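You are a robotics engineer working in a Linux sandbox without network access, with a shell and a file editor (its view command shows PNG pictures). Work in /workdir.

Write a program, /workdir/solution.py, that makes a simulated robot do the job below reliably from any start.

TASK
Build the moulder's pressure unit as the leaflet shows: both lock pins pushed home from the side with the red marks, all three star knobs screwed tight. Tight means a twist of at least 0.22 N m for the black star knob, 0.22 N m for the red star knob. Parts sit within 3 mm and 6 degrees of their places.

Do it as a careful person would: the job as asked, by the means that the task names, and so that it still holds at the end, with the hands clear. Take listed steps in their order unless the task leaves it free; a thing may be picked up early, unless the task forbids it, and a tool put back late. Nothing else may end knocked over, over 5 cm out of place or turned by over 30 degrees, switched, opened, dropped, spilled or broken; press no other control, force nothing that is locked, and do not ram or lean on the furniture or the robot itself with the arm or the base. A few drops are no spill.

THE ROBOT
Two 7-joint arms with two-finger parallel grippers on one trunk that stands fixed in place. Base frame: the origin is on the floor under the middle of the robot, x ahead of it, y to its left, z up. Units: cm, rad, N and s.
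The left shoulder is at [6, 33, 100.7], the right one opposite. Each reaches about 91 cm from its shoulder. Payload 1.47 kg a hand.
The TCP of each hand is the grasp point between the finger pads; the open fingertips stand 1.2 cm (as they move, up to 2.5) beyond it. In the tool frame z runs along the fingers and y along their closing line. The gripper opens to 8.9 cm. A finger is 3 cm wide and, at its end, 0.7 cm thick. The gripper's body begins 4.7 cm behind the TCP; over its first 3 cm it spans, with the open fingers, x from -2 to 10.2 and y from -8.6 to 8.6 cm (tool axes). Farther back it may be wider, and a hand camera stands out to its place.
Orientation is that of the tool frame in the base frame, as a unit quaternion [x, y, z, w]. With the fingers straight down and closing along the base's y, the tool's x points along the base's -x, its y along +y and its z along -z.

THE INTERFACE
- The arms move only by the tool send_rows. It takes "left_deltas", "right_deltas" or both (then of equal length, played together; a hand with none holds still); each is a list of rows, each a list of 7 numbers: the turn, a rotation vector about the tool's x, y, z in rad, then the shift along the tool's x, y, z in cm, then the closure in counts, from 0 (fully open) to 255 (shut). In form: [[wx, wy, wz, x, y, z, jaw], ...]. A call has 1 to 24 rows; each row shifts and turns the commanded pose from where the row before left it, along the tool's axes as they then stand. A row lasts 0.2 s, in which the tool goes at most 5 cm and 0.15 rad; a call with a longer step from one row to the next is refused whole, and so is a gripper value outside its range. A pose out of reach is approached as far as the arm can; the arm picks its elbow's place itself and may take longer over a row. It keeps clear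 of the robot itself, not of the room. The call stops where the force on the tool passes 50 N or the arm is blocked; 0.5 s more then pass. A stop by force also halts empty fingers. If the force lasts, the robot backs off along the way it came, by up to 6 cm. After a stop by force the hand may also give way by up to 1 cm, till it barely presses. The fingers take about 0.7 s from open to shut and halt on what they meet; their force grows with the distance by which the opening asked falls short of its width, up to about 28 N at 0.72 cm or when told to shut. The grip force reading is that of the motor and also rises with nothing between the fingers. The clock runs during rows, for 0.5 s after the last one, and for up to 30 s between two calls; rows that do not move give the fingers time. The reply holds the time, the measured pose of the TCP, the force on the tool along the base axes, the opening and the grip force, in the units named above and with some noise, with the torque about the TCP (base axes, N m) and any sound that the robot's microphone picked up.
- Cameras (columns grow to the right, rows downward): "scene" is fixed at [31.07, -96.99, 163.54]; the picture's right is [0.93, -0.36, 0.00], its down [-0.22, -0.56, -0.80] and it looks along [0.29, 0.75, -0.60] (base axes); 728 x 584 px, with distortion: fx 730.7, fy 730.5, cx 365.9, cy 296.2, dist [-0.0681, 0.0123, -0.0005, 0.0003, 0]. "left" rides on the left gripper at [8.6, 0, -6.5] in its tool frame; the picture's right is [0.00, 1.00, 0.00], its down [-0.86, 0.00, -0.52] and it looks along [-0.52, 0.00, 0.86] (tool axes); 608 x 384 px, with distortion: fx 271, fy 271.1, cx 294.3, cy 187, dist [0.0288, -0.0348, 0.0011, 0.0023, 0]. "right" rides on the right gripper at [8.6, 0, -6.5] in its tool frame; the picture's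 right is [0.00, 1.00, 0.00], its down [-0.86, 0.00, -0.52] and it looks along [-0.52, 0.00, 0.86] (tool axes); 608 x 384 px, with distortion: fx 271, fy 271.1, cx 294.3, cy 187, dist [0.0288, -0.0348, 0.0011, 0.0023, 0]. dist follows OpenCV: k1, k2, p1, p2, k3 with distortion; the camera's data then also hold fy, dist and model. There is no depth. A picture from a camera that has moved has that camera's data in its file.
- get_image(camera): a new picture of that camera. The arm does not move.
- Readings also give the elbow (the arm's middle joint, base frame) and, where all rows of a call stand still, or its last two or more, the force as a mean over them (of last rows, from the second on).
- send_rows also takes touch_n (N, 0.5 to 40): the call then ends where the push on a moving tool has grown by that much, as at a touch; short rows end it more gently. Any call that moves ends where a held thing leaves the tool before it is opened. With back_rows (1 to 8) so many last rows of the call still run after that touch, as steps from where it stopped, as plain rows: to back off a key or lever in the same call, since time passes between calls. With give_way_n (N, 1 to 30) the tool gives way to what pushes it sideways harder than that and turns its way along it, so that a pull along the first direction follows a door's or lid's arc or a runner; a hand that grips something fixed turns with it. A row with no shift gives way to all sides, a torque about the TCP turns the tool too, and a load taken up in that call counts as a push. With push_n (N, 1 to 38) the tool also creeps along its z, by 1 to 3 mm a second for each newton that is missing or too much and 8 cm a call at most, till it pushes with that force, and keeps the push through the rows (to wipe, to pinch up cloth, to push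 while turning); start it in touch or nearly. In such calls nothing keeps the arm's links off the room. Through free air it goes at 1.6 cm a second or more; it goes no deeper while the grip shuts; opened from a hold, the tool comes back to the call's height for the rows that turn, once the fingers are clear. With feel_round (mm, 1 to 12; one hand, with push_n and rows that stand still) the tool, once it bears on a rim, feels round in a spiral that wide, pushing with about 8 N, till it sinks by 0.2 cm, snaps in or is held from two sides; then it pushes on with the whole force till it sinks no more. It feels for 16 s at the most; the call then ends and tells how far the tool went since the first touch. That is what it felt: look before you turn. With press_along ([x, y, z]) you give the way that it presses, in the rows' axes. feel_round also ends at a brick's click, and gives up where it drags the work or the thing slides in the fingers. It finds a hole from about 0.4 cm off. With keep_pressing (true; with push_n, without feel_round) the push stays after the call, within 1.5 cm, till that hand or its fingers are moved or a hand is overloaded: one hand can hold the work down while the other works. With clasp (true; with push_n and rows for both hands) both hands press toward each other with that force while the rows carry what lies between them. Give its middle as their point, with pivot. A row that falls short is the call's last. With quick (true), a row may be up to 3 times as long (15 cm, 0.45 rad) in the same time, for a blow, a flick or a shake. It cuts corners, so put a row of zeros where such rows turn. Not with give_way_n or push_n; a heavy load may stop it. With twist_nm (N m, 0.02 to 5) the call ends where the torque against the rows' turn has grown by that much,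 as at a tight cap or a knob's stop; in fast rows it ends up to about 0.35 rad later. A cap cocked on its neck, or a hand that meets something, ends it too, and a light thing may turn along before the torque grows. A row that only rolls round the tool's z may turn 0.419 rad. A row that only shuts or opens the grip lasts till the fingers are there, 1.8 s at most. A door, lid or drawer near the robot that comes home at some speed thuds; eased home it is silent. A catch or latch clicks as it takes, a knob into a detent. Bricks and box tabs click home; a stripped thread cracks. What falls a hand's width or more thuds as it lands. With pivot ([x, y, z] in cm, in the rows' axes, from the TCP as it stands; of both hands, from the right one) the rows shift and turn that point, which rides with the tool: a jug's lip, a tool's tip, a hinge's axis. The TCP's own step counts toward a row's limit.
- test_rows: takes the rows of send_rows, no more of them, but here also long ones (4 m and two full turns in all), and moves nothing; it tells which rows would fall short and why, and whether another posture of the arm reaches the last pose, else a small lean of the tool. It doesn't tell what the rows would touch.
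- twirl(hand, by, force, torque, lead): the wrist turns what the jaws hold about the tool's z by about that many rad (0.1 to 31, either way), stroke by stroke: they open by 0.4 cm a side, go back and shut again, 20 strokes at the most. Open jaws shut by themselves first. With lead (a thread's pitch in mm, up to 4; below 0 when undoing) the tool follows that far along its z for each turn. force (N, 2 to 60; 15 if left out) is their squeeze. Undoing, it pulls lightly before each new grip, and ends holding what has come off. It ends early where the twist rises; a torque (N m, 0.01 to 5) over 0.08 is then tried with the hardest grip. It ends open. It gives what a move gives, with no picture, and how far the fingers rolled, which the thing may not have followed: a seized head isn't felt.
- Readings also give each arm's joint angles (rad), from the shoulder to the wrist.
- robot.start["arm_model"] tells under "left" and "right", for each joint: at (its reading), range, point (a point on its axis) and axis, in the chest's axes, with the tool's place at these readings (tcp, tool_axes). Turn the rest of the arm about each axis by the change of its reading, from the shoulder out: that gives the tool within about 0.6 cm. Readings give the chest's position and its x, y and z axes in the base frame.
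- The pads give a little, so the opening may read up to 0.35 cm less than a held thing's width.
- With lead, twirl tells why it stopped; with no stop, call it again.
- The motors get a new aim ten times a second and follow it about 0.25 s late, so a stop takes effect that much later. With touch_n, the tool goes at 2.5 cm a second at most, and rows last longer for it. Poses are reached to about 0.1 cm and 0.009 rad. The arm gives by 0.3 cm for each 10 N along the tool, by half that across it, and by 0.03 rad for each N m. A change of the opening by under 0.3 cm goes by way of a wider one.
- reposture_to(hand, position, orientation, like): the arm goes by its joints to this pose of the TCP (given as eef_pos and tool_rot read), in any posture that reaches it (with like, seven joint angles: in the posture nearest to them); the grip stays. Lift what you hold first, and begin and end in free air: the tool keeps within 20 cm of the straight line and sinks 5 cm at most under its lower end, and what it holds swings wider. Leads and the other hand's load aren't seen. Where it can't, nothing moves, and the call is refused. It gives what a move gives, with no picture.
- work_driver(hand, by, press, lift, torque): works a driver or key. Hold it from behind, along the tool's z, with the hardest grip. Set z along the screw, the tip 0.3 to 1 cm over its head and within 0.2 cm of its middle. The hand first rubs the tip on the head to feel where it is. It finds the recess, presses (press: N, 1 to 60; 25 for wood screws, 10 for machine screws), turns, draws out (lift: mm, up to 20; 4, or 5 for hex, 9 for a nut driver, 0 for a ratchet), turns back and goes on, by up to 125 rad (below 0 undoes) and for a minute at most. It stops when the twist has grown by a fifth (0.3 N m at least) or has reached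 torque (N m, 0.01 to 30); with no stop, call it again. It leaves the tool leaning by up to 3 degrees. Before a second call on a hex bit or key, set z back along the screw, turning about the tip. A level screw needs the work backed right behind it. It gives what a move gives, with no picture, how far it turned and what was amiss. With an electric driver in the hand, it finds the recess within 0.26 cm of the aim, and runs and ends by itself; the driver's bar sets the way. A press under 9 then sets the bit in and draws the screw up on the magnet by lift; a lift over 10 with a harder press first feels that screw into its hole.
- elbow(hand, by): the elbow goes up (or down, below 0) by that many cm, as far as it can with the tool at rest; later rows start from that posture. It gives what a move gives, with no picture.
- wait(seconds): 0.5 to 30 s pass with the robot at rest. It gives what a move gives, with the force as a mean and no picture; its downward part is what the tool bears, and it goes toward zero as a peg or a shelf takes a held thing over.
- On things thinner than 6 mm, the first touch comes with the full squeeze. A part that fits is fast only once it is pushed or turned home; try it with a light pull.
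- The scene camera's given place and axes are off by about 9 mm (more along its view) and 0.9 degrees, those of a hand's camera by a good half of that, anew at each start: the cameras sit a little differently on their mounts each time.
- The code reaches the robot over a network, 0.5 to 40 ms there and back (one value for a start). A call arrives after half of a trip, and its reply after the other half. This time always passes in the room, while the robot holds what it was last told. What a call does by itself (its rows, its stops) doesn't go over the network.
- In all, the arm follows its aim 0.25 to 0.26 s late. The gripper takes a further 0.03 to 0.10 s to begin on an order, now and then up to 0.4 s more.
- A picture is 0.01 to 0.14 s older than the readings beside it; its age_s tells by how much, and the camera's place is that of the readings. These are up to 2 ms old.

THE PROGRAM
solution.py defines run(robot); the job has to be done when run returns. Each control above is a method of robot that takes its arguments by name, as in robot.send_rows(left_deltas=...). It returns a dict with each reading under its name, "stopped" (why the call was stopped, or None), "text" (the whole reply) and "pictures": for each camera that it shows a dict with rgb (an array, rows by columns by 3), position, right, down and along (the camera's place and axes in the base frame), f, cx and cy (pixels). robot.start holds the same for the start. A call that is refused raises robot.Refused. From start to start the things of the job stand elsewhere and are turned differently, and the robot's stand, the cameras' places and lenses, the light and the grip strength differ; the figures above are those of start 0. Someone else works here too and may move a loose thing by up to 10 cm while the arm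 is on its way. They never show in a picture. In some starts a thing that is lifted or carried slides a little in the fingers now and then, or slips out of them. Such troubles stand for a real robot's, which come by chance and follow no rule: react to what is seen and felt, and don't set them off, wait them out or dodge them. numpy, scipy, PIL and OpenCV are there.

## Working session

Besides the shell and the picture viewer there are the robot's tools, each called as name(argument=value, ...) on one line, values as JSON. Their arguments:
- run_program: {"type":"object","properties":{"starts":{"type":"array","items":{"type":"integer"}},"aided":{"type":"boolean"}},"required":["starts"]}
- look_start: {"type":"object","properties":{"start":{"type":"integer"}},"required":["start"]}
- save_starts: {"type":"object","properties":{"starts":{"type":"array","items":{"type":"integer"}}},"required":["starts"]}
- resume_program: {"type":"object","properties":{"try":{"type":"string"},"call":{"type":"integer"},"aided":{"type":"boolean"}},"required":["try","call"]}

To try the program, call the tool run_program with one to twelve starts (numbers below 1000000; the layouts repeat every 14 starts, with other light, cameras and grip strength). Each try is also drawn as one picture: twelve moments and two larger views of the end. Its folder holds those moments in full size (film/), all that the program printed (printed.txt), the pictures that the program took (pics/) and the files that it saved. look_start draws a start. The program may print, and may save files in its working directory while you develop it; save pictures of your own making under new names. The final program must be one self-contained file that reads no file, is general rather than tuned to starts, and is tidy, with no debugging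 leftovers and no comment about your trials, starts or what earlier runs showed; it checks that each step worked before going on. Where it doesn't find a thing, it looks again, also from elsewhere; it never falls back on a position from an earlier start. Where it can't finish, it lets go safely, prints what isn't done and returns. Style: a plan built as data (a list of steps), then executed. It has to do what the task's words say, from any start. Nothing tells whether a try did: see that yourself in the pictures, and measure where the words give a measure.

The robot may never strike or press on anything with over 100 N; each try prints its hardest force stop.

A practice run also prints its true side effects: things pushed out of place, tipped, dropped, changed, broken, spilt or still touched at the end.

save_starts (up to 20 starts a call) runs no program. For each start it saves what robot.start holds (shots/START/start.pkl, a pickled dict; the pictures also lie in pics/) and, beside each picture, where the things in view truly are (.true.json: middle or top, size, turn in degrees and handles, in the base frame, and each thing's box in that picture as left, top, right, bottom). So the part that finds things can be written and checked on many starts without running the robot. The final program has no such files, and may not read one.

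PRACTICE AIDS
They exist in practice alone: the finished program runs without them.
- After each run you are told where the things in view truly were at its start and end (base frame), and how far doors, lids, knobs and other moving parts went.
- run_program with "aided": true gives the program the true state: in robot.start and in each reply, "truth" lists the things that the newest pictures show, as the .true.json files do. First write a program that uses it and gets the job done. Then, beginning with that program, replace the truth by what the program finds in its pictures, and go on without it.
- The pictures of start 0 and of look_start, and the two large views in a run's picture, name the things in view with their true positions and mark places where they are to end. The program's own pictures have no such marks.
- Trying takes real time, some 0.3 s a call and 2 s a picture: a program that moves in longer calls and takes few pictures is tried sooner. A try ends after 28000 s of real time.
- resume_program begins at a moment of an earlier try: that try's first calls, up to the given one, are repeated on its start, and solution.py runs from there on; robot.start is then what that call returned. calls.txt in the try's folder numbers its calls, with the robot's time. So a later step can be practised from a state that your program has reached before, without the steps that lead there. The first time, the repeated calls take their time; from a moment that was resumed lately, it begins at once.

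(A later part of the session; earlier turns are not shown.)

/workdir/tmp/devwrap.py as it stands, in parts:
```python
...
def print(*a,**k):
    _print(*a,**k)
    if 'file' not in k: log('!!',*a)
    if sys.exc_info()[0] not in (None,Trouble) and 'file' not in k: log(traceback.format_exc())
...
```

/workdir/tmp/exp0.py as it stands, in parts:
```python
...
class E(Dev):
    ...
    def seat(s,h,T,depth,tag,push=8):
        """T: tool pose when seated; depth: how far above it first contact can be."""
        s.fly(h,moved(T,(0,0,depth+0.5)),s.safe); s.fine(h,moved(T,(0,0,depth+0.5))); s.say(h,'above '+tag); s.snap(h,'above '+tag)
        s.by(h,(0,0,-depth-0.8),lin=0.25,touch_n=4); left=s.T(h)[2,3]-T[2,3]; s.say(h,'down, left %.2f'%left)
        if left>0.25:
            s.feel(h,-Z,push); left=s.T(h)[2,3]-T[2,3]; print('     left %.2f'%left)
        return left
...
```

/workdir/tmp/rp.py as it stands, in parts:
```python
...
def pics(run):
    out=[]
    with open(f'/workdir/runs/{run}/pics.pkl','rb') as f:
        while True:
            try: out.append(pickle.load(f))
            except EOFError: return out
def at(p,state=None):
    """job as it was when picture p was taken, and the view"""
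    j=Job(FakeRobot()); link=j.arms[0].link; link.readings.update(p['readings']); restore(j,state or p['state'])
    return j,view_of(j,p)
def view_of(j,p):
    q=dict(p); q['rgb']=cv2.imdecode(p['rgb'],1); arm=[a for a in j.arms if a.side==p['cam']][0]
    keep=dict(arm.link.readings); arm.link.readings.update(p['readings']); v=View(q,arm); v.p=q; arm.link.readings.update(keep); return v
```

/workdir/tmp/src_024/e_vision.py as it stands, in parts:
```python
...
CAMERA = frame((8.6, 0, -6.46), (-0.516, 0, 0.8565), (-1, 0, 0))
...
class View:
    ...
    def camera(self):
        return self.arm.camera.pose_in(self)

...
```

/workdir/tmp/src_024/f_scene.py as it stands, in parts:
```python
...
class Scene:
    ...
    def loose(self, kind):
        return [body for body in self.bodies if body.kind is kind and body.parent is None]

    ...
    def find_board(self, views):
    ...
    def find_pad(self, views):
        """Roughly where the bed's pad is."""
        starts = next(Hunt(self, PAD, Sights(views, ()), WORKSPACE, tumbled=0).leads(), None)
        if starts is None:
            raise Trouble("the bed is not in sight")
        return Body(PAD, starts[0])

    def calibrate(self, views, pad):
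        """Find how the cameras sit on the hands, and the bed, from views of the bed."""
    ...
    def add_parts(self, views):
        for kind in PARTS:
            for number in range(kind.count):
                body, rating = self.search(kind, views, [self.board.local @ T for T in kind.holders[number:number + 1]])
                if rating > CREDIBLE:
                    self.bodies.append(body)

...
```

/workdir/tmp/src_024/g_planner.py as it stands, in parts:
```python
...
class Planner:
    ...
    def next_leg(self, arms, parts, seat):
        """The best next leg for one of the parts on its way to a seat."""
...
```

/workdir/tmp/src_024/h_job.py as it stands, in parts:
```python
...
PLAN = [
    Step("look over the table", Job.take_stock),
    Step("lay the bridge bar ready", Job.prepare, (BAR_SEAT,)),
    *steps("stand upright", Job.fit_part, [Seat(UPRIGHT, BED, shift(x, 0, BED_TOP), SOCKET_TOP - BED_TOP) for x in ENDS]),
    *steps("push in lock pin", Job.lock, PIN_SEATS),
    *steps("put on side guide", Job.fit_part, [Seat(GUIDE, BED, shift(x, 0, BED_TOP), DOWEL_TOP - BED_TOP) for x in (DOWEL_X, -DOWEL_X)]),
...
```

run_program(starts=[400,401,402,403,404,405,406,407,408,409,410,411], aided=true)

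```text
start 400: the program ran to its end; ended at 1377 s after 938 calls; force stops 0; side effects: none; picture: runs/024_start400/film.png
truly, at the start (base frame, cm): moulder bed middle [65.1, 8.9, 77.0], turned -90.0 degrees; side guide middle [73.5, 46.6, 76.1], turned 153.0 degrees; bridge upright middle [59.1, -10.1, 80.2], turned -90.0 degrees; lock pin middle [60.4, -22.6, 76.3], turned -90.0 degrees; nylon washer middle [80.1, -11.2, 75.9], turned -90.0 degrees; side guide middle [60.6, 51.9, 75.8], turned 149.0 degrees; bridge upright middle [59.0, -16.6, 80.2], turned -90.0 degrees; lock pin middle [60.4, -27.6, 76.3], turned -90.0 degrees; nylon washer middle [80.0, -17.7, 75.9], turned -90.0 degrees; pressure plate middle [74.8, 30.7, 79.2], turned -104.0 degrees; gap sleeve middle [66.3, -22.6, 76.1], turned -159.0 degrees; bridge bar middle [81.2, 8.8, 76.5], turned -90.0 degrees; black star knob middle [71.9, -20.8, 76.3], turned 122.0 degrees; black star knob middle [67.3, -28.6, 76.3], turned 143.0 degrees; red star knob middle [81.1, -36.3, 75.3], turned -99.0 degrees; blue parts board middle [69.2, 8.8, 75.2], turned -90.0 degrees
truly, at the end (base frame, cm): moulder bed middle [65.2, 8.9, 77.0], turned -90.0 degrees; side guide middle [65.2, 2.9, 77.4], turned 89.0 degrees; bridge upright middle [65.3, 18.9, 81.5], turned -92.0 degrees; lock pin middle [65.0, 18.9, 77.6], turned -91.0 degrees; nylon washer middle [65.1, -1.1, 85.0], turned -76.0 degrees; side guide middle [65.3, 14.9, 77.4], turned 89.0 degrees; bridge upright middle [65.1, -1.1, 81.5], turned -92.0 degrees; lock pin middle [64.8, -1.2, 77.6], turned -90.0 degrees; nylon washer middle [65.3, 18.8, 85.0], turned -121.0 degrees; pressure plate middle [65.2, 8.9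, 82.1], turned -92.0 degrees; bridge bar middle [65.2, 8.8, 84.3], turned -90.0 degrees; black star knob middle [65.3, 18.9, 86.6], turned 143.0 degrees; black star knob middle [65.1, -1.1, 86.6], turned 146.0 degrees; red star knob middle [65.2, 8.9, 86.1], turned 151.0 degrees
push in lock pin 1: injected drop
The lock pin has left the fingers.
put on side guide 2: injected drop
The side guide has left the fingers.
put on washer 1: injected drop
The washer has left the fingers.
put on washer 1: the fingers met something by the washer

start 401: the program ran to its end; ended at 945 s after 446 calls; force stops 0; side effects: pu guide1 on the floor; picture: runs/024_start401/film.png
truly, at the start (base frame, cm): moulder bed middle [65.4, 9.5, 77.0], turned -90.0 degrees; side guide middle [67.3, 54.6, 75.1], turned 62.0 degrees; bridge upright middle [59.5, -9.5, 80.2], turned -90.0 degrees; lock pin middle [60.9, -22.0, 76.3], turned -90.0 degrees; nylon washer middle [80.5, -10.5, 75.9], turned -90.0 degrees; side guide middle [54.1, 32.2, 76.1], turned -175.0 degrees; bridge upright middle [59.5, -16.0, 80.2], turned -90.0 degrees; lock pin middle [60.9, -27.0, 76.3], turned -90.0 degrees; nylon washer middle [80.5, -17.0, 75.9], turned -90.0 degrees; pressure plate middle [63.5, 31.0, 79.2], turned -90.0 degrees; gap sleeve middle [75.7, -17.2, 76.1], turned 129.0 degrees; bridge bar middle [81.5, 9.5, 76.5], turned -90.0 degrees; black star knob middle [66.0, -14.9, 76.3], turned -153.0 degrees; black star knob middle [90.3, -29.2, 75.3], turned -163.0 degrees; red star knob middle [68.4, -7.7, 76.3], turned -59.0 degrees; blue parts board middle [69.5, 9.5, 75.2], turned -90.0 degrees
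truly, at the end (base frame, cm): moulder bed middle [65.3, 9.5, 77.0], turned -90.0 degrees; side guide middle [65.4, 3.5, 77.4], turned 90.0 degrees; bridge upright middle [65.4, 19.5, 81.5], turned -90.0 degrees; lock pin middle [65.0, -0.5, 77.6], turned -90.0 degrees; nylon washer middle [80.3, -10.6, 75.9], turned -90.0 degrees; side guide middle [5.9, 33.0, 0.8], turned 173.0 degrees; bridge upright middle [65.4, -0.5, 81.5], turned -90.0 degrees; lock pin middle [65.1, 19.5, 77.6], turned -90.0 degrees; nylon washer middle [80.3, -17.1, 75.9], turned -90.0 degrees; pressure plate middle [63.4, 31.0, 79.2], turned -90.0 degrees; gap sleeve middle [75.5, -17.3, 76.1], turned 129.0 degrees; bridge bar middle [81.4, 9.4, 76.5], turned -90.0 degrees; black star knob middle [65.8, -14.9, 76.3], turned -153.0 degrees; black star knob middle [90.3, -29.2, 75.3], turned -163.0 degrees; red star knob middle [68.2, -7.8, 76.3], turned -59.0 degrees
put on side guide 2: injected drop
The side guide has left the fingers.
put on side guide 2: the side guide is not where it was
put on side guide 2: the side guide is not where it was
put on side guide 2: the side guide is not where it was
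put on side guide 2: the side guide is not where it was
Not done put on side guide 2

start 402: the program ran to its end; ended at 2147 s after 1349 calls; force stops 0; side effects: none; picture: runs/024_start402/film.png
truly, at the start (base frame, cm): moulder bed middle [70.4, 10.9, 77.0], turned -91.0 degrees; side guide middle [54.5, 35.6, 76.1], turned 171.0 degrees; bridge upright middle [59.5, -4.5, 80.2], turned -90.0 degrees; lock pin middle [60.9, -17.0, 76.3], turned -90.0 degrees; nylon washer middle [80.5, -5.5, 75.9], turned -90.0 degrees; side guide middle [59.2, 54.7, 76.1], turned 30.0 degrees; bridge upright middle [59.5, -11.0, 80.2], turned -90.0 degrees; lock pin middle [60.9, -22.0, 76.3], turned -90.0 degrees; nylon washer middle [80.5, -12.0, 75.9], turned -90.0 degrees; pressure plate middle [68.7, 32.5, 79.2], turned 103.0 degrees; gap sleeve middle [84.7, -0.2, 76.1], turned 106.0 degrees; bridge bar middle [81.5, 14.5, 76.5], turned -90.0 degrees; black star knob middle [53.1, -24.8, 76.3], turned 114.0 degrees; black star knob middle [56.5, 7.1, 76.3], turned -44.0 degrees; red star knob middle [72.5, -26.7, 75.7], turned 70.0 degrees
truly, at the end (base frame, cm): moulder bed middle [70.4, 10.9, 77.0], turned -91.0 degrees; side guide middle [70.4, 4.9, 77.4], turned 88.0 degrees; bridge upright middle [70.7, 20.9, 81.5], turned -93.0 degrees; lock pin middle [69.9, 1.0, 77.6], turned -92.0 degrees; nylon washer middle [70.3, 1.0, 85.0], turned -90.0 degrees; side guide middle [70.6, 16.9, 77.4], turned 88.0 degrees; bridge upright middle [70.3, 0.9, 81.5], turned -93.0 degrees; lock pin middle [70.4, 20.9, 77.6], turned 88.0 degrees; nylon washer middle [70.7, 20.9, 85.0], turned -49.0 degrees; pressure plate middle [70.5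, 11.0, 82.1], turned 88.0 degrees; bridge bar middle [70.5, 11.0, 84.3], turned 89.0 degrees; black star knob middle [70.3, 0.9, 86.6], turned 105.0 degrees; black star knob middle [70.7, 20.9, 86.6], turned -55.0 degrees; red star knob middle [70.5, 11.0, 86.1], turned 166.0 degrees
push in lock pin 2: injected drop
The lock pin has left the fingers.
put on the bridge bar: injected drop
The bridge bar has left the fingers.
put on the bridge bar: there is no way to bring the bridge bar to its place
put on the bridge bar: there is no way to bring the bridge bar to its place
put on the bridge bar: the left hand was stopped: the hand fell short
put on washer 2: injected drop
The washer has left the fingers.

start 403: the program ran to its end; ended at 1585 s after 1082 calls; force stops 0; side effects: none; picture: runs/024_start403/film.png
truly, at the start (base frame, cm): moulder bed middle [64.6, 8.6, 77.0], turned -179.0 degrees; side guide middle [64.1, 50.3, 76.0], turned 12.0 degrees; bridge upright middle [59.5, -9.5, 80.2], turned -90.0 degrees; lock pin middle [60.9, -22.0, 76.3], turned -90.0 degrees; nylon washer middle [80.5, -10.5, 75.9], turned -90.0 degrees; side guide middle [79.9, 32.9, 76.1], turned -180.0 degrees; bridge upright middle [59.5, -16.0, 80.2], turned -90.0 degrees; lock pin middle [60.9, -27.0, 76.3], turned -90.0 degrees; nylon washer middle [80.5, -17.0, 75.9], turned -90.0 degrees; pressure plate middle [60.1, 31.1, 79.2], turned 75.0 degrees; gap sleeve middle [54.5, -9.9, 76.1], turned 10.0 degrees; bridge bar middle [81.5, 9.5, 76.5], turned -90.0 degrees; black star knob middle [70.5, -9.5, 76.3], turned -90.0 degrees; black star knob middle [73.3, -20.3, 76.3], turned 171.0 degrees; red star knob middle [59.6, -36.1, 75.3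], turned 102.0 degrees; blue parts board middle [69.5, 9.5, 75.2], turned -90.0 degrees
truly, at the end (base frame, cm): moulder bed middle [64.6, 8.6, 77.0], turned -179.0 degrees; side guide middle [58.6, 8.4, 77.4], turned -180.0 degrees; bridge upright middle [74.6, 8.6, 81.5], turned 179.0 degrees; lock pin middle [54.6, 8.7, 77.6], turned -179.0 degrees; nylon washer middle [54.7, 8.3, 85.0], turned -60.0 degrees; side guide middle [70.6, 8.5, 77.4], turned 180.0 degrees; bridge upright middle [54.7, 8.4, 81.5], turned 0.0 degrees; lock pin middle [74.7, 9.0, 77.6], turned 1.0 degrees; nylon washer middle [74.7, 8.6, 85.0], turned -46.0 degrees; pressure plate middle [64.6, 8.5, 82.1], turned -1.0 degrees; gap sleeve middle [64.7, 8.6, 82.7], turned 6.0 degrees; bridge bar middle [64.7, 8.5, 84.3], turned 1.0 degrees; black star knob middle [74.6, 8.6, 86.6], turned -103.0 degrees; black star knob middle [54.7, 8.4, 86.6], turned 173.0 degrees; red star knob middle [64.6, 8.5, 86.1], turned 100.0 degrees
stand upright 2: injected drop
The upright has left the fingers.
push in lock pin 2: injected drop
The lock pin has left the fingers.
put on side guide 1: the left hand met something on its way
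The side guide has left the fingers.
put on side guide 1: the fingers missed the side guide
put on washer 1: injected drop
The washer has left the fingers.
put on washer 1: the fingers missed the washer

start 404: the program ran to its end; ended at 1089 s after 729 calls; force stops 0; side effects: none; picture: runs/024_start404/film.png
truly, at the start (base frame, cm): moulder bed middle [69.7, 9.8, 77.0], turned -91.0 degrees; side guide middle [73.5, 31.2, 76.1], turned 179.0 degrees; bridge upright middle [59.5, -9.5, 80.2], turned -90.0 degrees; lock pin middle [60.9, -22.0, 76.3], turned -90.0 degrees; nylon washer middle [80.5, -10.5, 75.9], turned -90.0 degrees; side guide middle [60.6, 57.2, 75.1], turned 163.0 degrees; bridge upright middle [59.5, -16.0, 80.2], turned -90.0 degrees; lock pin middle [60.9, -27.0, 76.3], turned -90.0 degrees; nylon washer middle [80.5, -17.0, 75.9], turned -90.0 degrees; pressure plate middle [62.7, 34.8, 79.2], turned 6.0 degrees; gap sleeve middle [57.4, -33.4, 75.1], turned 49.0 degrees; bridge bar middle [81.5, 9.5, 76.5], turned -90.0 degrees; black star knob middle [77.1, -36.7, 75.3], turned -19.0 degrees; black star knob middle [75.5, -17.0, 76.3], turned -176.0 degrees; red star knob middle [91.2, -28.4, 75.3], turned -71.0 degrees
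truly, at the end (base frame, cm): moulder bed middle [69.7, 9.8, 77.0], turned -91.0 degrees; side guide middle [69.9, 15.9, 77.4], turned -91.0 degrees; bridge upright middle [70.0, 19.8, 81.5], turned -92.0 degrees; lock pin middle [69.2, -0.2, 77.6], turned -90.0 degrees; nylon washer middle [69.6, -0.2, 85.0], turned -63.0 degrees; side guide middle [69.8, 3.8, 77.4], turned 88.0 degrees; bridge upright middle [69.6, -0.2, 81.5], turned -93.0 degrees; lock pin middle [69.6, 19.8, 77.6], turned -92.0 degrees; nylon washer middle [70.0, 19.8, 85.0], turned -59.0 degrees; pressure plate middle [69.9, 9.8, 82.1], turned -92.0 degrees; bridge bar middle [69.9, 9.8, 84.3], turned -91.0 degrees; black star knob middle [70.0, 19.8, 86.6], turned 21.0 degrees; black star knob middle [69.6, -0.2, 86.6], turned 172.0 degrees; red star knob middle [69.9, 9.8, 86.1], turned -70.0 degrees
put on side guide 1: injected drop
The side guide has left the fingers.
lay in the pressure plate: injected drop
The pressure plate has left the fingers.
put on washer 2: injected drop
The washer has left the fingers.

start 405: the program ran to its end; ended at 1509 s after 870 calls; force stops 0; side effects: none; picture: runs/024_start405/film.png
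truly, at the start (base frame, cm): moulder bed middle [65.4, 4.5, 77.0], turned -90.0 degrees; side guide middle [66.5, 36.5, 76.1], turned -90.0 degrees; bridge upright middle [59.5, -14.5, 80.2], turned -90.0 degrees; lock pin middle [60.9, -27.0, 76.3], turned -90.0 degrees; nylon washer middle [80.5, -15.5, 75.9], turned -90.0 degrees; side guide middle [67.9, 45.7, 75.9], turned -57.0 degrees; bridge upright middle [59.5, -21.0, 80.2], turned -90.0 degrees; lock pin middle [60.9, -32.0, 76.3], turned -90.0 degrees; nylon washer middle [80.5, -22.0, 75.9], turned -90.0 degrees; pressure plate middle [60.3, 28.2, 79.2], turned -179.0 degrees; gap sleeve middle [87.8, -33.5, 75.1], turned 94.0 degrees; bridge bar middle [81.5, 4.5, 76.5], turned -90.0 degrees; black star knob middle [54.0, 13.7, 76.3], turned 163.0 degrees; black star knob middle [65.9, -41.3, 75.3], turned -120.0 degrees; red star knob middle [73.8, -27.2, 76.3], turned 75.0 degrees; blue parts board middle [69.5, 4.5, 75.2], turned -90.0 degrees
truly, at the end (base frame, cm): moulder bed middle [65.4, 4.5, 77.0], turned -90.0 degrees; side guide middle [65.6, 10.5, 77.4], turned -90.0 degrees; bridge upright middle [65.5, -5.5, 81.5], turned -92.0 degrees; lock pin middle [65.2, 14.5, 77.6], turned -90.0 degrees; nylon washer middle [65.5, -5.5, 85.0], turned -51.0 degrees; side guide middle [65.5, -1.5, 77.4], turned -91.0 degrees; bridge upright middle [65.5, 14.5, 81.5], turned -92.0 degrees; lock pin middle [65.1, -5.6, 77.6], turned -90.0 degrees; nylon washer middle [65.5, 14.5, 85.0], turned -60.0 degrees; pressure plate middle [65.6, 4.5, 82.1], turned -91.0 degrees; bridge bar middle [65.6, 4.5, 84.3], turned -90.0 degrees; black star knob middle [65.5, 14.5, 86.6], turned 141.0 degrees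; black star knob middle [65.5, -5.5, 86.6], turned 106.0 degrees; red star knob middle [65.6, 4.5, 86.1], turned 78.0 degrees
lay in the pressure plate: injected drop
The pressure plate has left the fingers.
put on washer 1: injected drop
The washer has left the fingers.
put on washer 1: the fingers missed the washer
screw on black star knob 1: injected drop
The black star knob has left the fingers.

start 406: the program ran to its end; ended at 1461 s after 860 calls; force stops 0; side effects: none; picture: runs/024_start406/film.png
truly, at the start (base frame, cm): moulder bed middle [66.0, 7.4, 77.0], turned 83.0 degrees; side guide middle [76.3, 39.7, 76.1], turned -119.0 degrees; bridge upright middle [59.5, -9.5, 80.2], turned -90.0 degrees; lock pin middle [60.9, -22.0, 76.3], turned -90.0 degrees; nylon washer middle [80.5, -10.5, 75.9], turned -90.0 degrees; side guide middle [62.2, 49.3, 76.1], turned 162.0 degrees; bridge upright middle [59.5, -16.0, 80.2], turned -90.0 degrees; lock pin middle [60.9, -27.0, 76.3], turned -90.0 degrees; nylon washer middle [80.5, -17.0, 75.9], turned -90.0 degrees; pressure plate middle [60.8, 29.7, 79.2], turned 174.0 degrees; gap sleeve middle [54.9, -19.1, 76.1], turned -53.0 degrees; bridge bar middle [81.5, 9.5, 76.5], turned -90.0 degrees; black star knob middle [74.7, -14.8, 76.3], turned 132.0 degrees; black star knob middle [75.1, -36.8, 75.3], turned -119.0 degrees; red star knob middle [91.2, -28.1, 75.3], turned -123.0 degrees
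truly, at the end (base frame, cm): moulder bed middle [65.8, 7.4, 77.0], turned 83.0 degrees; side guide middle [65.1, 1.4, 77.4], turned -98.0 degrees; bridge upright middle [64.6, -2.5, 81.5], turned -98.0 degrees; lock pin middle [67.4, 17.2, 77.6], turned 84.0 degrees; nylon washer middle [64.6, -2.5, 85.0], turned 113.0 degrees; side guide middle [66.5, 13.4, 77.4], turned 83.0 degrees; bridge upright middle [67.0, 17.3, 81.5], turned -98.0 degrees; lock pin middle [64.9, -2.5, 77.6], turned 83.0 degrees; nylon washer middle [66.9, 17.3, 85.0], turned -26.0 degrees; pressure plate middle [65.8, 7.4, 82.1], turned 82.0 degrees; gap sleeve middle [65.9, 7.3, 82.7], turned -34.0 degrees; bridge bar middle [65.8, 7.4, 84.3], turned -97.0 degrees; black star knob middle [64.6, -2.5, 86.6], turned 104.0 degrees; black star knob middle [67.0, 17.3, 86.6], turned -78.0 degrees; red star knob middle [65.8, 7.4, 86.1], turned -53.0 degrees
put on side guide 1: the fingers met something by the side guide
put on side guide 1: injected drop
The side guide has left the fingers.
put on the bridge bar: injected drop
The bridge bar has left the fingers.
put on washer 1: the right hand was stopped: stopped in row 4 (right hand): the held thing left the tool; the commanded pose is now the measured one
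The washer has left the fingers.
put on washer 2: the fingers missed the washer
put on washer 2: injected drop
The washer has left the fingers.
put on washer 2: the fingers missed the washer

start 407: the program did not end by itself; ended at 64 s after 51 calls; force stops 0; side effects: none; picture: runs/024_start407/film.png
truly, at the start (base frame, cm): moulder bed middle [65.4, 4.5, 77.0], turned -90.0 degrees; side guide middle [76.9, 24.7, 76.1], turned 10.0 degrees; bridge upright middle [59.5, -14.5, 80.2], turned -90.0 degrees; lock pin middle [60.9, -27.0, 76.3], turned -90.0 degrees; nylon washer middle [80.5, -15.5, 75.9], turned -90.0 degrees; side guide middle [63.3, 51.4, 75.1], turned -119.0 degrees; bridge upright middle [59.5, -21.0, 80.2], turned -90.0 degrees; lock pin middle [60.9, -32.0, 76.3], turned -90.0 degrees; nylon washer middle [80.5, -22.0, 75.9], turned -90.0 degrees; pressure plate middle [63.5, 26.0, 79.2], turned -90.0 degrees; gap sleeve middle [83.4, -28.9, 76.1], turned -44.0 degrees; bridge bar middle [81.5, 4.5, 76.5], turned -90.0 degrees; black star knob middle [59.5, -40.3, 75.3], turned 138.0 degrees; black star knob middle [75.1, -28.9, 76.3], turned 120.0 degrees; red star knob middle [74.0, -15.7, 76.3], turned 90.0 degrees; blue parts board middle [69.5, 4.5, 75.2], turned -90.0 degrees
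truly, at the end (base frame, cm): moulder bed middle [65.4, 4.5, 77.0], turned -90.0 degrees; side guide middle [76.9, 24.7, 76.1], turned 10.0 degrees; bridge upright middle [59.5, -14.5, 80.2], turned -90.0 degrees; lock pin middle [60.9, -27.0, 76.3], turned -90.0 degrees; nylon washer middle [80.5, -15.5, 75.9], turned -90.0 degrees; side guide middle [63.3, 51.4, 75.1], turned -119.0 degrees; bridge upright middle [59.5, -21.0, 80.2], turned -90.0 degrees; lock pin middle [60.9, -32.0, 76.3], turned -90.0 degrees; nylon washer middle [80.5, -22.0, 75.9], turned -90.0 degrees; pressure plate middle [63.5, 26.0, 79.2], turned -90.0 degrees; gap sleeve middle [83.4, -28.9, 76.1], turned -44.0 degrees; bridge bar middle [81.5, 4.5, 76.5], turned -90.0 degrees; black star knob middle [59.5, -40.3, 75.3], turned 138.0 degrees; black star knob middle [75.1, -28.9, 76.3], turned 120.0 degrees; red star knob middle [74.0, -15.7, 76.3], turned 90.0 degrees; blue parts board middle [69.5, 4.5, 75.2], turned -90.0 degrees

start 408: the program ran to its end; ended at 1186 s after 793 calls; force stops 0; side effects: none; picture: runs/024_start408/film.png
truly, at the start (base frame, cm): moulder bed middle [65.3, 6.5, 77.0], turned -65.0 degrees; side guide middle [61.3, 31.5, 76.1], turned 72.0 degrees; bridge upright middle [59.5, -14.5, 80.2], turned -90.0 degrees; lock pin middle [60.9, -27.0, 76.3], turned -90.0 degrees; nylon washer middle [80.5, -15.5, 75.9], turned -90.0 degrees; side guide middle [76.8, 35.1, 76.1], turned 171.0 degrees; bridge upright middle [59.5, -21.0, 80.2], turned -90.0 degrees; lock pin middle [60.9, -32.0, 76.3], turned -90.0 degrees; nylon washer middle [80.5, -22.0, 75.9], turned -90.0 degrees; pressure plate middle [59.9, 48.0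, 78.9], turned 47.0 degrees; gap sleeve middle [54.0, -37.7, 75.1], turned 175.0 degrees; bridge bar middle [81.5, 4.5, 76.5], turned -90.0 degrees; black star knob middle [71.6, -36.9, 75.7], turned -58.0 degrees; black star knob middle [69.5, -43.6, 75.3], turned -154.0 degrees; red star knob middle [74.2, -27.0, 76.3], turned 149.0 degrees; blue parts board middle [69.5, 4.5, 75.2], turned -90.0 degrees
truly, at the end (base frame, cm): moulder bed middle [65.3, 6.5, 77.0], turned -65.0 degrees; side guide middle [68.0, 1.1, 77.4], turned 114.0 degrees; bridge upright middle [69.6, -2.6, 81.5], turned -67.0 degrees; lock pin middle [60.8, 15.4, 77.6], turned 117.0 degrees; nylon washer middle [61.2, 15.5, 85.0], turned -112.0 degrees; side guide middle [62.9, 11.9, 77.4], turned 114.0 degrees; bridge upright middle [61.2, 15.6, 81.5], turned -67.0 degrees; lock pin middle [69.3, -2.7, 77.6], turned -65.0 degrees; nylon washer middle [69.6, -2.6, 85.0], turned -47.0 degrees; pressure plate middle [65.4, 6.5, 82.1], turned 114.0 degrees; gap sleeve middle [65.4, 6.4, 82.7], turned 84.0 degrees; bridge bar middle [65.5, 6.5, 84.3], turned -65.0 degrees; black star knob middle [61.2, 15.6, 86.6], turned 47.0 degrees; black star knob middle [69.6, -2.6, 86.6], turned -114.0 degrees; red star knob middle [65.4, 6.5, 86.1], turned 164.0 degrees
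push in lock pin 2: injected drop
The lock pin has left the fingers.
put on the gap sleeve: injected drop
The gap sleeve has left the fingers.

start 409: the program ran to its end; ended at 1359 s after 900 calls; force stops 0; side effects: none; picture: runs/024_start409/film.png
truly, at the start (base frame, cm): moulder bed middle [66.5, 7.3, 77.0], turned -180.0 degrees; side guide middle [66.5, 36.5, 76.1], turned -90.0 degrees; bridge upright middle [59.5, -14.5, 80.2], turned -90.0 degrees; lock pin middle [60.9, -27.0, 76.3], turned -90.0 degrees; nylon washer middle [80.5, -15.5, 75.9], turned -90.0 degrees; side guide middle [59.7, 47.5, 75.8], turned -173.0 degrees; bridge upright middle [59.5, -21.0, 80.2], turned -90.0 degrees; lock pin middle [60.9, -32.0, 76.3], turned -90.0 degrees; nylon washer middle [80.5, -22.0, 75.9], turned -90.0 degrees; pressure plate middle [68.2, 26.3, 79.2], turned 17.0 degrees; gap sleeve middle [50.9, -29.0, 74.9], turned -92.0 degrees; bridge bar middle [81.5, 4.5, 76.5], turned -90.0 degrees; black star knob middle [68.9, -6.9, 76.3], turned 131.0 degrees; black star knob middle [60.1, -6.8, 76.3], turned -4.0 degrees; red star knob middle [72.7, -20.1, 76.3], turned -85.0 degrees
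truly, at the end (base frame, cm): moulder bed middle [66.5, 7.3, 77.0], turned -180.0 degrees; side guide middle [60.5, 7.1, 77.4], turned -180.0 degrees; bridge upright middle [56.5, 7.1, 81.5], turned -1.0 degrees; lock pin middle [56.5, 7.5, 77.6], turned 179.0 degrees; nylon washer middle [76.5, 7.2, 85.0], turned -91.0 degrees; side guide middle [72.5, 7.2, 77.4], turned -1.0 degrees; bridge upright middle [76.5, 7.2, 81.5], turned -1.0 degrees; lock pin middle [76.6, 7.6, 77.6], turned -180.0 degrees; nylon washer middle [56.5, 7.2, 85.0], turned -91.0 degrees; pressure plate middle [66.5, 7.3, 82.1], turned -1.0 degrees; gap sleeve middle [66.6, 7.2, 82.7], turned 148.0 degrees; bridge bar middle [66.5, 7.3, 84.3], turned 0.0 degrees; black star knob middle [56.5, 7.1, 86.6], turned 136.0 degrees; black star knob middle [76.5, 7.2, 86.6], turned -82.0 degrees; red star knob middle [66.5, 7.3, 86.1], turned -98.0 degrees
put on the gap sleeve: injected drop
The gap sleeve has left the fingers.
screw on black star knob 1: injected drop
The black star knob has left the fingers.

start 410: the program ran to its end; ended at 1243 s after 840 calls; force stops 0; side effects: none; picture: runs/024_start410/film.png
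truly, at the start (base frame, cm): moulder bed middle [58.2, 5.3, 77.0], turned -90.0 degrees; side guide middle [79.4, 30.4, 76.1], turned -95.0 degrees; bridge upright middle [59.5, -9.5, 80.2], turned -90.0 degrees; lock pin middle [60.9, -22.0, 76.3], turned -90.0 degrees; nylon washer middle [80.5, -10.5, 75.9], turned -90.0 degrees; side guide middle [61.9, 47.4, 76.1], turned -70.0 degrees; bridge upright middle [59.5, -16.0, 80.2], turned -90.0 degrees; lock pin middle [60.9, -27.0, 76.3], turned -90.0 degrees; nylon washer middle [80.5, -17.0, 75.9], turned -90.0 degrees; pressure plate middle [61.6, 31.3, 79.2], turned -102.0 degrees; gap sleeve middle [53.7, -24.8, 76.1], turned -99.0 degrees; bridge bar middle [81.5, 9.5, 76.5], turned -90.0 degrees; black star knob middle [69.4, -15.4, 76.3], turned -88.0 degrees; black star knob middle [74.2, -21.7, 76.3], turned -29.0 degrees; red star knob middle [70.5, -36.6, 75.3], turned 67.0 degrees; blue parts board middle [69.5, 9.5, 75.2], turned -90.0 degrees
truly, at the end (base frame, cm): moulder bed middle [58.2, 5.3, 77.0], turned -91.0 degrees; side guide middle [58.3, -0.7, 77.4], turned -91.0 degrees; bridge upright middle [58.4, 15.3, 81.5], turned -92.0 degrees; lock pin middle [57.9, -4.7, 77.6], turned -91.0 degrees; nylon washer middle [58.4, 15.3, 85.0], turned -54.0 degrees; side guide middle [58.3, 11.4, 77.4], turned -91.0 degrees; bridge upright middle [58.2, -4.7, 81.5], turned -92.0 degrees; lock pin middle [58.0, 15.3, 77.6], turned -91.0 degrees; nylon washer middle [58.2, -4.7, 85.0], turned -61.0 degrees; pressure plate middle [58.4, 5.3, 82.1], turned -92.0 degrees; bridge bar middle [58.3, 5.3, 84.3], turned -91.0 degrees; black star knob middle [58.2, -4.7, 86.6], turned -94.0 degrees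; black star knob middle [58.4, 15.3, 86.6], turned -14.0 degrees; red star knob middle [58.4, 5.3, 86.1], turned 78.0 degrees
stand upright 2: injected drop
The upright has left the fingers.
put on the gap sleeve: injected drop
The gap sleeve has left the fingers.
put on washer 2: the right arm did not get through: stopped (right hand): the held thing left the tool; the commanded pose is now the measured one
The washer has left the fingers.
screw on the red star knob: injected drop
The red star knob has left the fingers.

start 411: the program ran to its end; ended at 1158 s after 778 calls; force stops 0; side effects: none; picture: runs/024_start411/film.png
truly, at the start (base frame, cm): moulder bed middle [65.5, 13.7, 77.0], turned 7.0 degrees; side guide middle [63.5, 59.4, 75.1], turned -47.0 degrees; bridge upright middle [59.5, -9.5, 80.2], turned -90.0 degrees; lock pin middle [60.9, -22.0, 76.3], turned -90.0 degrees; nylon washer middle [80.5, -10.5, 75.9], turned -90.0 degrees; side guide middle [78.2, 35.7, 76.1], turned 166.0 degrees; bridge upright middle [59.5, -16.0, 80.2], turned -90.0 degrees; lock pin middle [60.9, -27.0, 76.3], turned -90.0 degrees; nylon washer middle [80.5, -17.0, 75.9], turned -90.0 degrees; pressure plate middle [60.4, 36.8, 79.2], turned -175.0 degrees; gap sleeve middle [75.8, -14.9, 76.1], turned 38.0 degrees; bridge bar middle [81.5, 9.5, 76.5], turned -90.0 degrees; black star knob middle [73.6, -24.0, 76.3], turned -81.0 degrees; black star knob middle [57.2, -34.4, 75.3], turned -8.0 degrees; red star knob middle [64.0, -34.9, 75.3], turned -82.0 degrees
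truly, at the end (base frame, cm): moulder bed middle [65.5, 13.7, 77.0], turned 7.0 degrees; side guide middle [71.5, 14.5, 77.4], turned -173.0 degrees; bridge upright middle [55.6, 12.6, 81.5], turned 6.0 degrees; lock pin middle [75.5, 14.7, 77.6], turned 7.0 degrees; nylon washer middle [75.5, 15.1, 85.0], turned -93.0 degrees; side guide middle [59.5, 13.1, 77.4], turned 7.0 degrees; bridge upright middle [75.4, 15.1, 81.5], turned 6.0 degrees; lock pin middle [55.7, 12.2, 77.6], turned 10.0 degrees; nylon washer middle [55.6, 12.6, 85.0], turned -96.0 degrees; pressure plate middle [65.6, 13.7, 82.1], turned -174.0 degrees; gap sleeve middle [65.6, 13.8, 82.7], turned 58.0 degrees; bridge bar middle [65.5, 13.8, 84.3], turned 8.0 degrees; black star knob middle [55.6, 12.6, 86.6], turned -64.0 degrees; black star knob middle [75.4, 15.1, 86.6], turned -26.0 degrees; red star knob middle [65.6, 13.7, 86.1], turned -75.0 degrees
stand upright 2: injected drop
The upright has left the fingers.
push in lock pin 2: injected drop
The lock pin has left the fingers.
put on washer 1: injected drop
The washer has left the fingers.
screw on black star knob 1: the right arm did not get through: stopped (right hand): the held thing left the tool; the commanded pose is now the measured one
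The black star knob has left the fingers.
```

```bash
cd /workdir; ls -la runs/024_start407; cat runs/024_start407/printed.txt | tail; cat runs/024_start407/log.txt; tail -5 runs/024_start407/calls.txt; free -m
```

```text
total 6388
drwxr-xr-x   4 agent agent    4096 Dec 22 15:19 .
drwxr-xr-x 102 agent agent    4096 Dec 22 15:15 ..
-rw-r--r--   1 agent agent     980 Jan  1  1970 calls.txt
drwxr-xr-x   2 agent agent    4096 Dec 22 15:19 film
-rw-r--r--   1 agent agent 1300046 Jan  1  1970 film.png
-rw-r--r--   1 agent agent      88 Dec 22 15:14 log.txt
drwxr-xr-x   2 agent agent    4096 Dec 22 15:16 pics
-rw-r--r--   1 agent agent 5076721 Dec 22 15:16 pics.pkl
-rw-r--r--   1 agent agent       0 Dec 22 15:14 printed.txt
-rw-r--r--   1 agent agent  128311 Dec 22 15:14 solution.py
-rw-r--r--   1 agent agent     722 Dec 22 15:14 states.pkl
[0 0s] drops {9: np.int64(13), 10: np.int64(30)}
[0 0s] == 0 look over the table real 0
47 60.5 s wait
48 60.5 s get_image
49 63.1 s reposture_to
50 64.1 s wait
51 64.1 s get_image
               total        used        free      shared  buff/cache   available
Mem:            3984         283        3778          13          92        3700
Swap:              0           0           0
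```

```bash
cd /workdir; grep -A45 "side guide 2 real" runs/024_start401/log.txt | cut -c1-190
```

```text
[216 348s] == 7 put on side guide 2 real 866
[216 348s]  pick side guide left 1.0 at [54.15 32.2  75.01] (20,0 h-88) (20,0 h17)
[222 361s]   search side guide #40 0.93 (array([54.06, 32.19, 75.  ]), 'err[ 0.06 -0.   -0.01] t0/0 y0.2')
[225 367s]    shut 1.6 before [-0.15  0.1   0.14] after [-0.14 -0.24 -0.03 -0.16  0.11  0.12] F [ 0.5  0.1 -0.2]
[225 367s]   picked 1.6
[228 373s]    swing 12 cm 2.9 s
[228 373s]    INJECTED drop at [58.73 27.85 89.62] far 14.1
[230 375s]    SOUND  [[1.0, 0.0, 0.0], [0.0, 1.0, 0.0], [0.0, 0.0, 1.0]] heard: thud, thud
[230 375s] !! put on side guide 2: injected drop
[231 377s] !! The side guide has left the fingers.
[241 395s]   search side guide #43 0.15 (array([62.97,  5.91, 78.09]), 'err[-2.43  1.6   1.42] t48/0 y6.0')
[253 419s]   search side guide #47 0.34 (array([64.33,  3.13, 79.54]), 'err[-1.07  0.67  1.82] t107/0 y0.7')
[262 443s]   search side guide #50 0.36 (array([65.29,  2.39, 79.19]), 'err[-0.11 -0.02  1.77] t91/0 y-23.8')
[276 477s]   search side guide #54 0.37 (array([65.25,  2.39, 79.28]), 'err[-0.14 -0.02  1.86] t91/0 y-14.2')
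[286 508s]   search side guide #57 0.36 (array([65.2 ,  2.56, 79.38]), 'err[-0.15  0.15  1.95] t92/0 y-17.7')
[286 508s]  pick side guide right 5.2 at [65.2   2.56 79.38] (60,2 h-36) (-30,-0 h80)
[292 538s]   search side guide #58 0.51 (array([63.57,  2.13, 79.39]), 'err[-1.83 -0.28  1.98] t91/0 y-17.0')
[299 550s]   search side guide #60 0.30 (array([65.39,  2.25, 79.42]), 'err[-0.01 -0.16  1.96] t93/0 y-6.7')
[299 550s] !! put on side guide 2: the side guide is not where it was
[310 573s]   search side guide #63 0.53 (array([65.35,  2.25, 79.07]), 'err[-0.04 -0.16  1.69] t89/0 y-9.0')
[319 597s]   search side guide #66 0.49 (array([65.39,  2.25, 79.17]), 'err[-0.01 -0.16  1.79] t89/0 y24.3')
[319 597s]  pick side guide right 5.2 at [65.39  2.25 79.17] (70,-1 h-34) (-20,-0 h80)
[324 621s]   search side guide #67 0.47 (array([63.15,  2.02, 79.18]), 'err[-2.24 -0.39  1.8 ] t89/0 y15.0')
[331 634s]   search side guide #69 0.38 (array([65.35,  2.74, 79.38]), 'err[-0.04  0.33  1.95] t92/0 y-19.0')
[331 634s] !! put on side guide 2: the side guide is not where it was
[342 658s]   search side guide #72 0.35 (array([65.32,  2.68, 79.14]), 'err[-0.07  0.27  1.74] t90/0 y31.3')
[351 683s]   search side guide #75 0.20 (array([66.55,  2.11, 81.38]), 'err[ 1.15 -0.32  4.16] t81/0 y6.4')
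[363 709s]   search side guide #79 0.37 (array([65.36,  2.66, 79.15]), 'err[-0.03  0.25  1.75] t90/0 y23.0')
[372 738s]   search side guide #82 0.37 (array([65.36,  2.66, 79.14]), 'err[-0.03  0.25  1.75] t90/0 y27.6')
[386 768s]   search side guide #86 0.34 (array([65.38,  4.86, 79.07]), 'err[-0.03  0.27  1.67] t90/0 y-88.7')
[396 802s]   search side guide #89 0.35 (array([65.34,  2.66, 79.16]), 'err[-0.06  0.25  1.77] t90/0 y15.5')
[396 802s]  pick side guide right 5.3 at [65.34  2.66 79.16] (70,-0 h-34) (-20,-0 h80)
[402 835s]   search side guide #90 0.34 (array([63.15,  2.82, 79.2 ]), 'err[-2.25  0.41  1.8 ] t90/0 y12.0')
[410 850s]   search side guide #92 0.35 (array([66.06,  2.77, 79.3 ]), 'err[0.66 0.36 1.84] t93/0 y8.2')
[410 850s] !! put on side guide 2: the side guide is not where it was
[422 876s]   search side guide #95 0.55 (array([65.37,  2.25, 79.08]), 'err[-0.03 -0.16  1.7 ] t89/0 y-25.2')
[431 899s]   search side guide #98 0.52 (array([65.39,  2.25, 79.17]), 'err[-0.01 -0.16  1.78] t89/0 y25.7')
[431 899s]  pick side guide right 5.2 at [65.39  2.25 79.17] (70,-1 h-34) (-20,-0 h80)
[436 922s]   search side guide #99 0.38 (array([63.47,  2.04, 79.14]), 'err[-1.93 -0.37  1.76] t89/0 y31.5')
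[443 936s]   search side guide #101 0.36 (array([65.41,  4.93, 79.17]), 'err[0.01 0.34 1.8 ] t89/0 y6.5')
[443 936s] !! put on side guide 2: the side guide is not where it was
[443 936s] !! Not done put on side guide 2
[446 945s] end real 1932
```

```bash
cd /workdir; export OMP_NUM_THREADS=1 OPENBLAS_NUM_THREADS=1; cat > tmp/t64.py <<'E'
import tracemalloc,collections
exec(open('/workdir/tmp/rp.py').read())
PK=collections.defaultdict(float)
def watch(cls,name):
    f=getattr(cls,name)
    def g(*a,**k):
        c=tracemalloc.get_traced_memory()[0]; tracemalloc.reset_peak(); r=f(*a,**k); PK[name]=max(PK[name],(tracemalloc.get_traced_memory()[1]-c)/1e6); return r
    setattr(cls,name,g)
for c,n in ((Hunt,'clearance'),(Scene,'ground'),(Sights,'colours'),(Sights,'edges'),(Sights,'mean'),(View,'depths'),(Template,'__init__'),(Scene,'best_of'),(Planner,'awkwardness')): watch(c,n)
P=pics(sys.argv[1])[:16]; j,_=at(P[15]); S=j.scene; S.bodies=[]
for a in j.arms: a.board_colours=[]; a.camera.local=CAMERA
tracemalloc.start()
V=[view_of(j,p) for p in P]; over=V[:4]+V[8:12]; close=V[4:8]+V[12:16]
pad=S.find_pad(over[:4]); S.bodies.append(S.calibrate(over+close,pad)); S.find_board(over); S.add_parts(over)
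print(tracemalloc.get_traced_memory()[0]/1e6)
for k in (1,2,4,6,8): seat=PLAN[k].arguments[0]; j.planner.next_leg(j.arms,S.loose(seat.kind),seat)
print({k:round(v) for k,v in PK.items()})
print([k for k in over[0].maps],[getattr(m,'dtype',None) for m in over[0].maps.values()])
E
python tmp/t64.py 024_start407; grep -n "def apply_each" -A6 src/a_geom.py; sed -n '/def entry/,/def hides/p' src/b_shape.py
```

```text
210.727101
{'depths': 24, 'ground': 39, 'mean': 32, 'clearance': 173, '__init__': 1, 'colours': 66, 'edges': 50, 'best_of': 45, 'awkwardness': 23}
[None, 'beige', 'blue', 'white', 'silver', 'green', 'slate', 'steel', 'orange', 'red', 'black', 'brass'] [None, dtype('float32'), dtype('float32'), dtype('float32'), dtype('float32'), dtype('float32'), dtype('float32'), dtype('float32'), dtype('float32'), dtype('float32'), dtype('float32'), dtype('float32')]
68:def apply_each(poses, points):
69-    return points @ poses[:, :3, :3].transpose(0, 2, 1) + poses[:, None, :3, 3]
70-
71-
72-def moved(T, offset):
73-    return pose(offset) @ T
74-
    def entry(self, eye, targets, grow=0.0):
        """For each solid and each ray from eye (0) to a target (1): where the ray enters, or infinity."""
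        ray = (targets - eye)[None]
        ray = np.where(np.abs(ray) < 1e-9, 1e-9, ray)
        start = (eye - self.centres)[:, None]
        half = np.maximum(self.halves + grow, 1e-3)[:, None]
        a, b = (-half - start) / ray, (half - start) / ray
        near, far = np.minimum(a, b).max(-1), np.maximum(a, b).min(-1)
        if self.round.any():
            flat, base = ray[..., :2], start[self.round][..., :2]
            aa, bb = (flat ** 2).sum(-1), (flat * base).sum(-1)
            square = bb ** 2 - aa * ((base ** 2).sum(-1) - half[self.round][..., 0] ** 2)
            root = np.sqrt(np.maximum(square, 0))
            near[self.round] = np.where(square > 0, np.maximum(near[self.round], (-bb - root) / aa), np.inf)
            far[self.round] = np.minimum(far[self.round], (root - bb) / aa)
        return np.where((near < far) & (near > 0), near, np.inf)

    def hides(self, eye, targets, grow=0.0):
```

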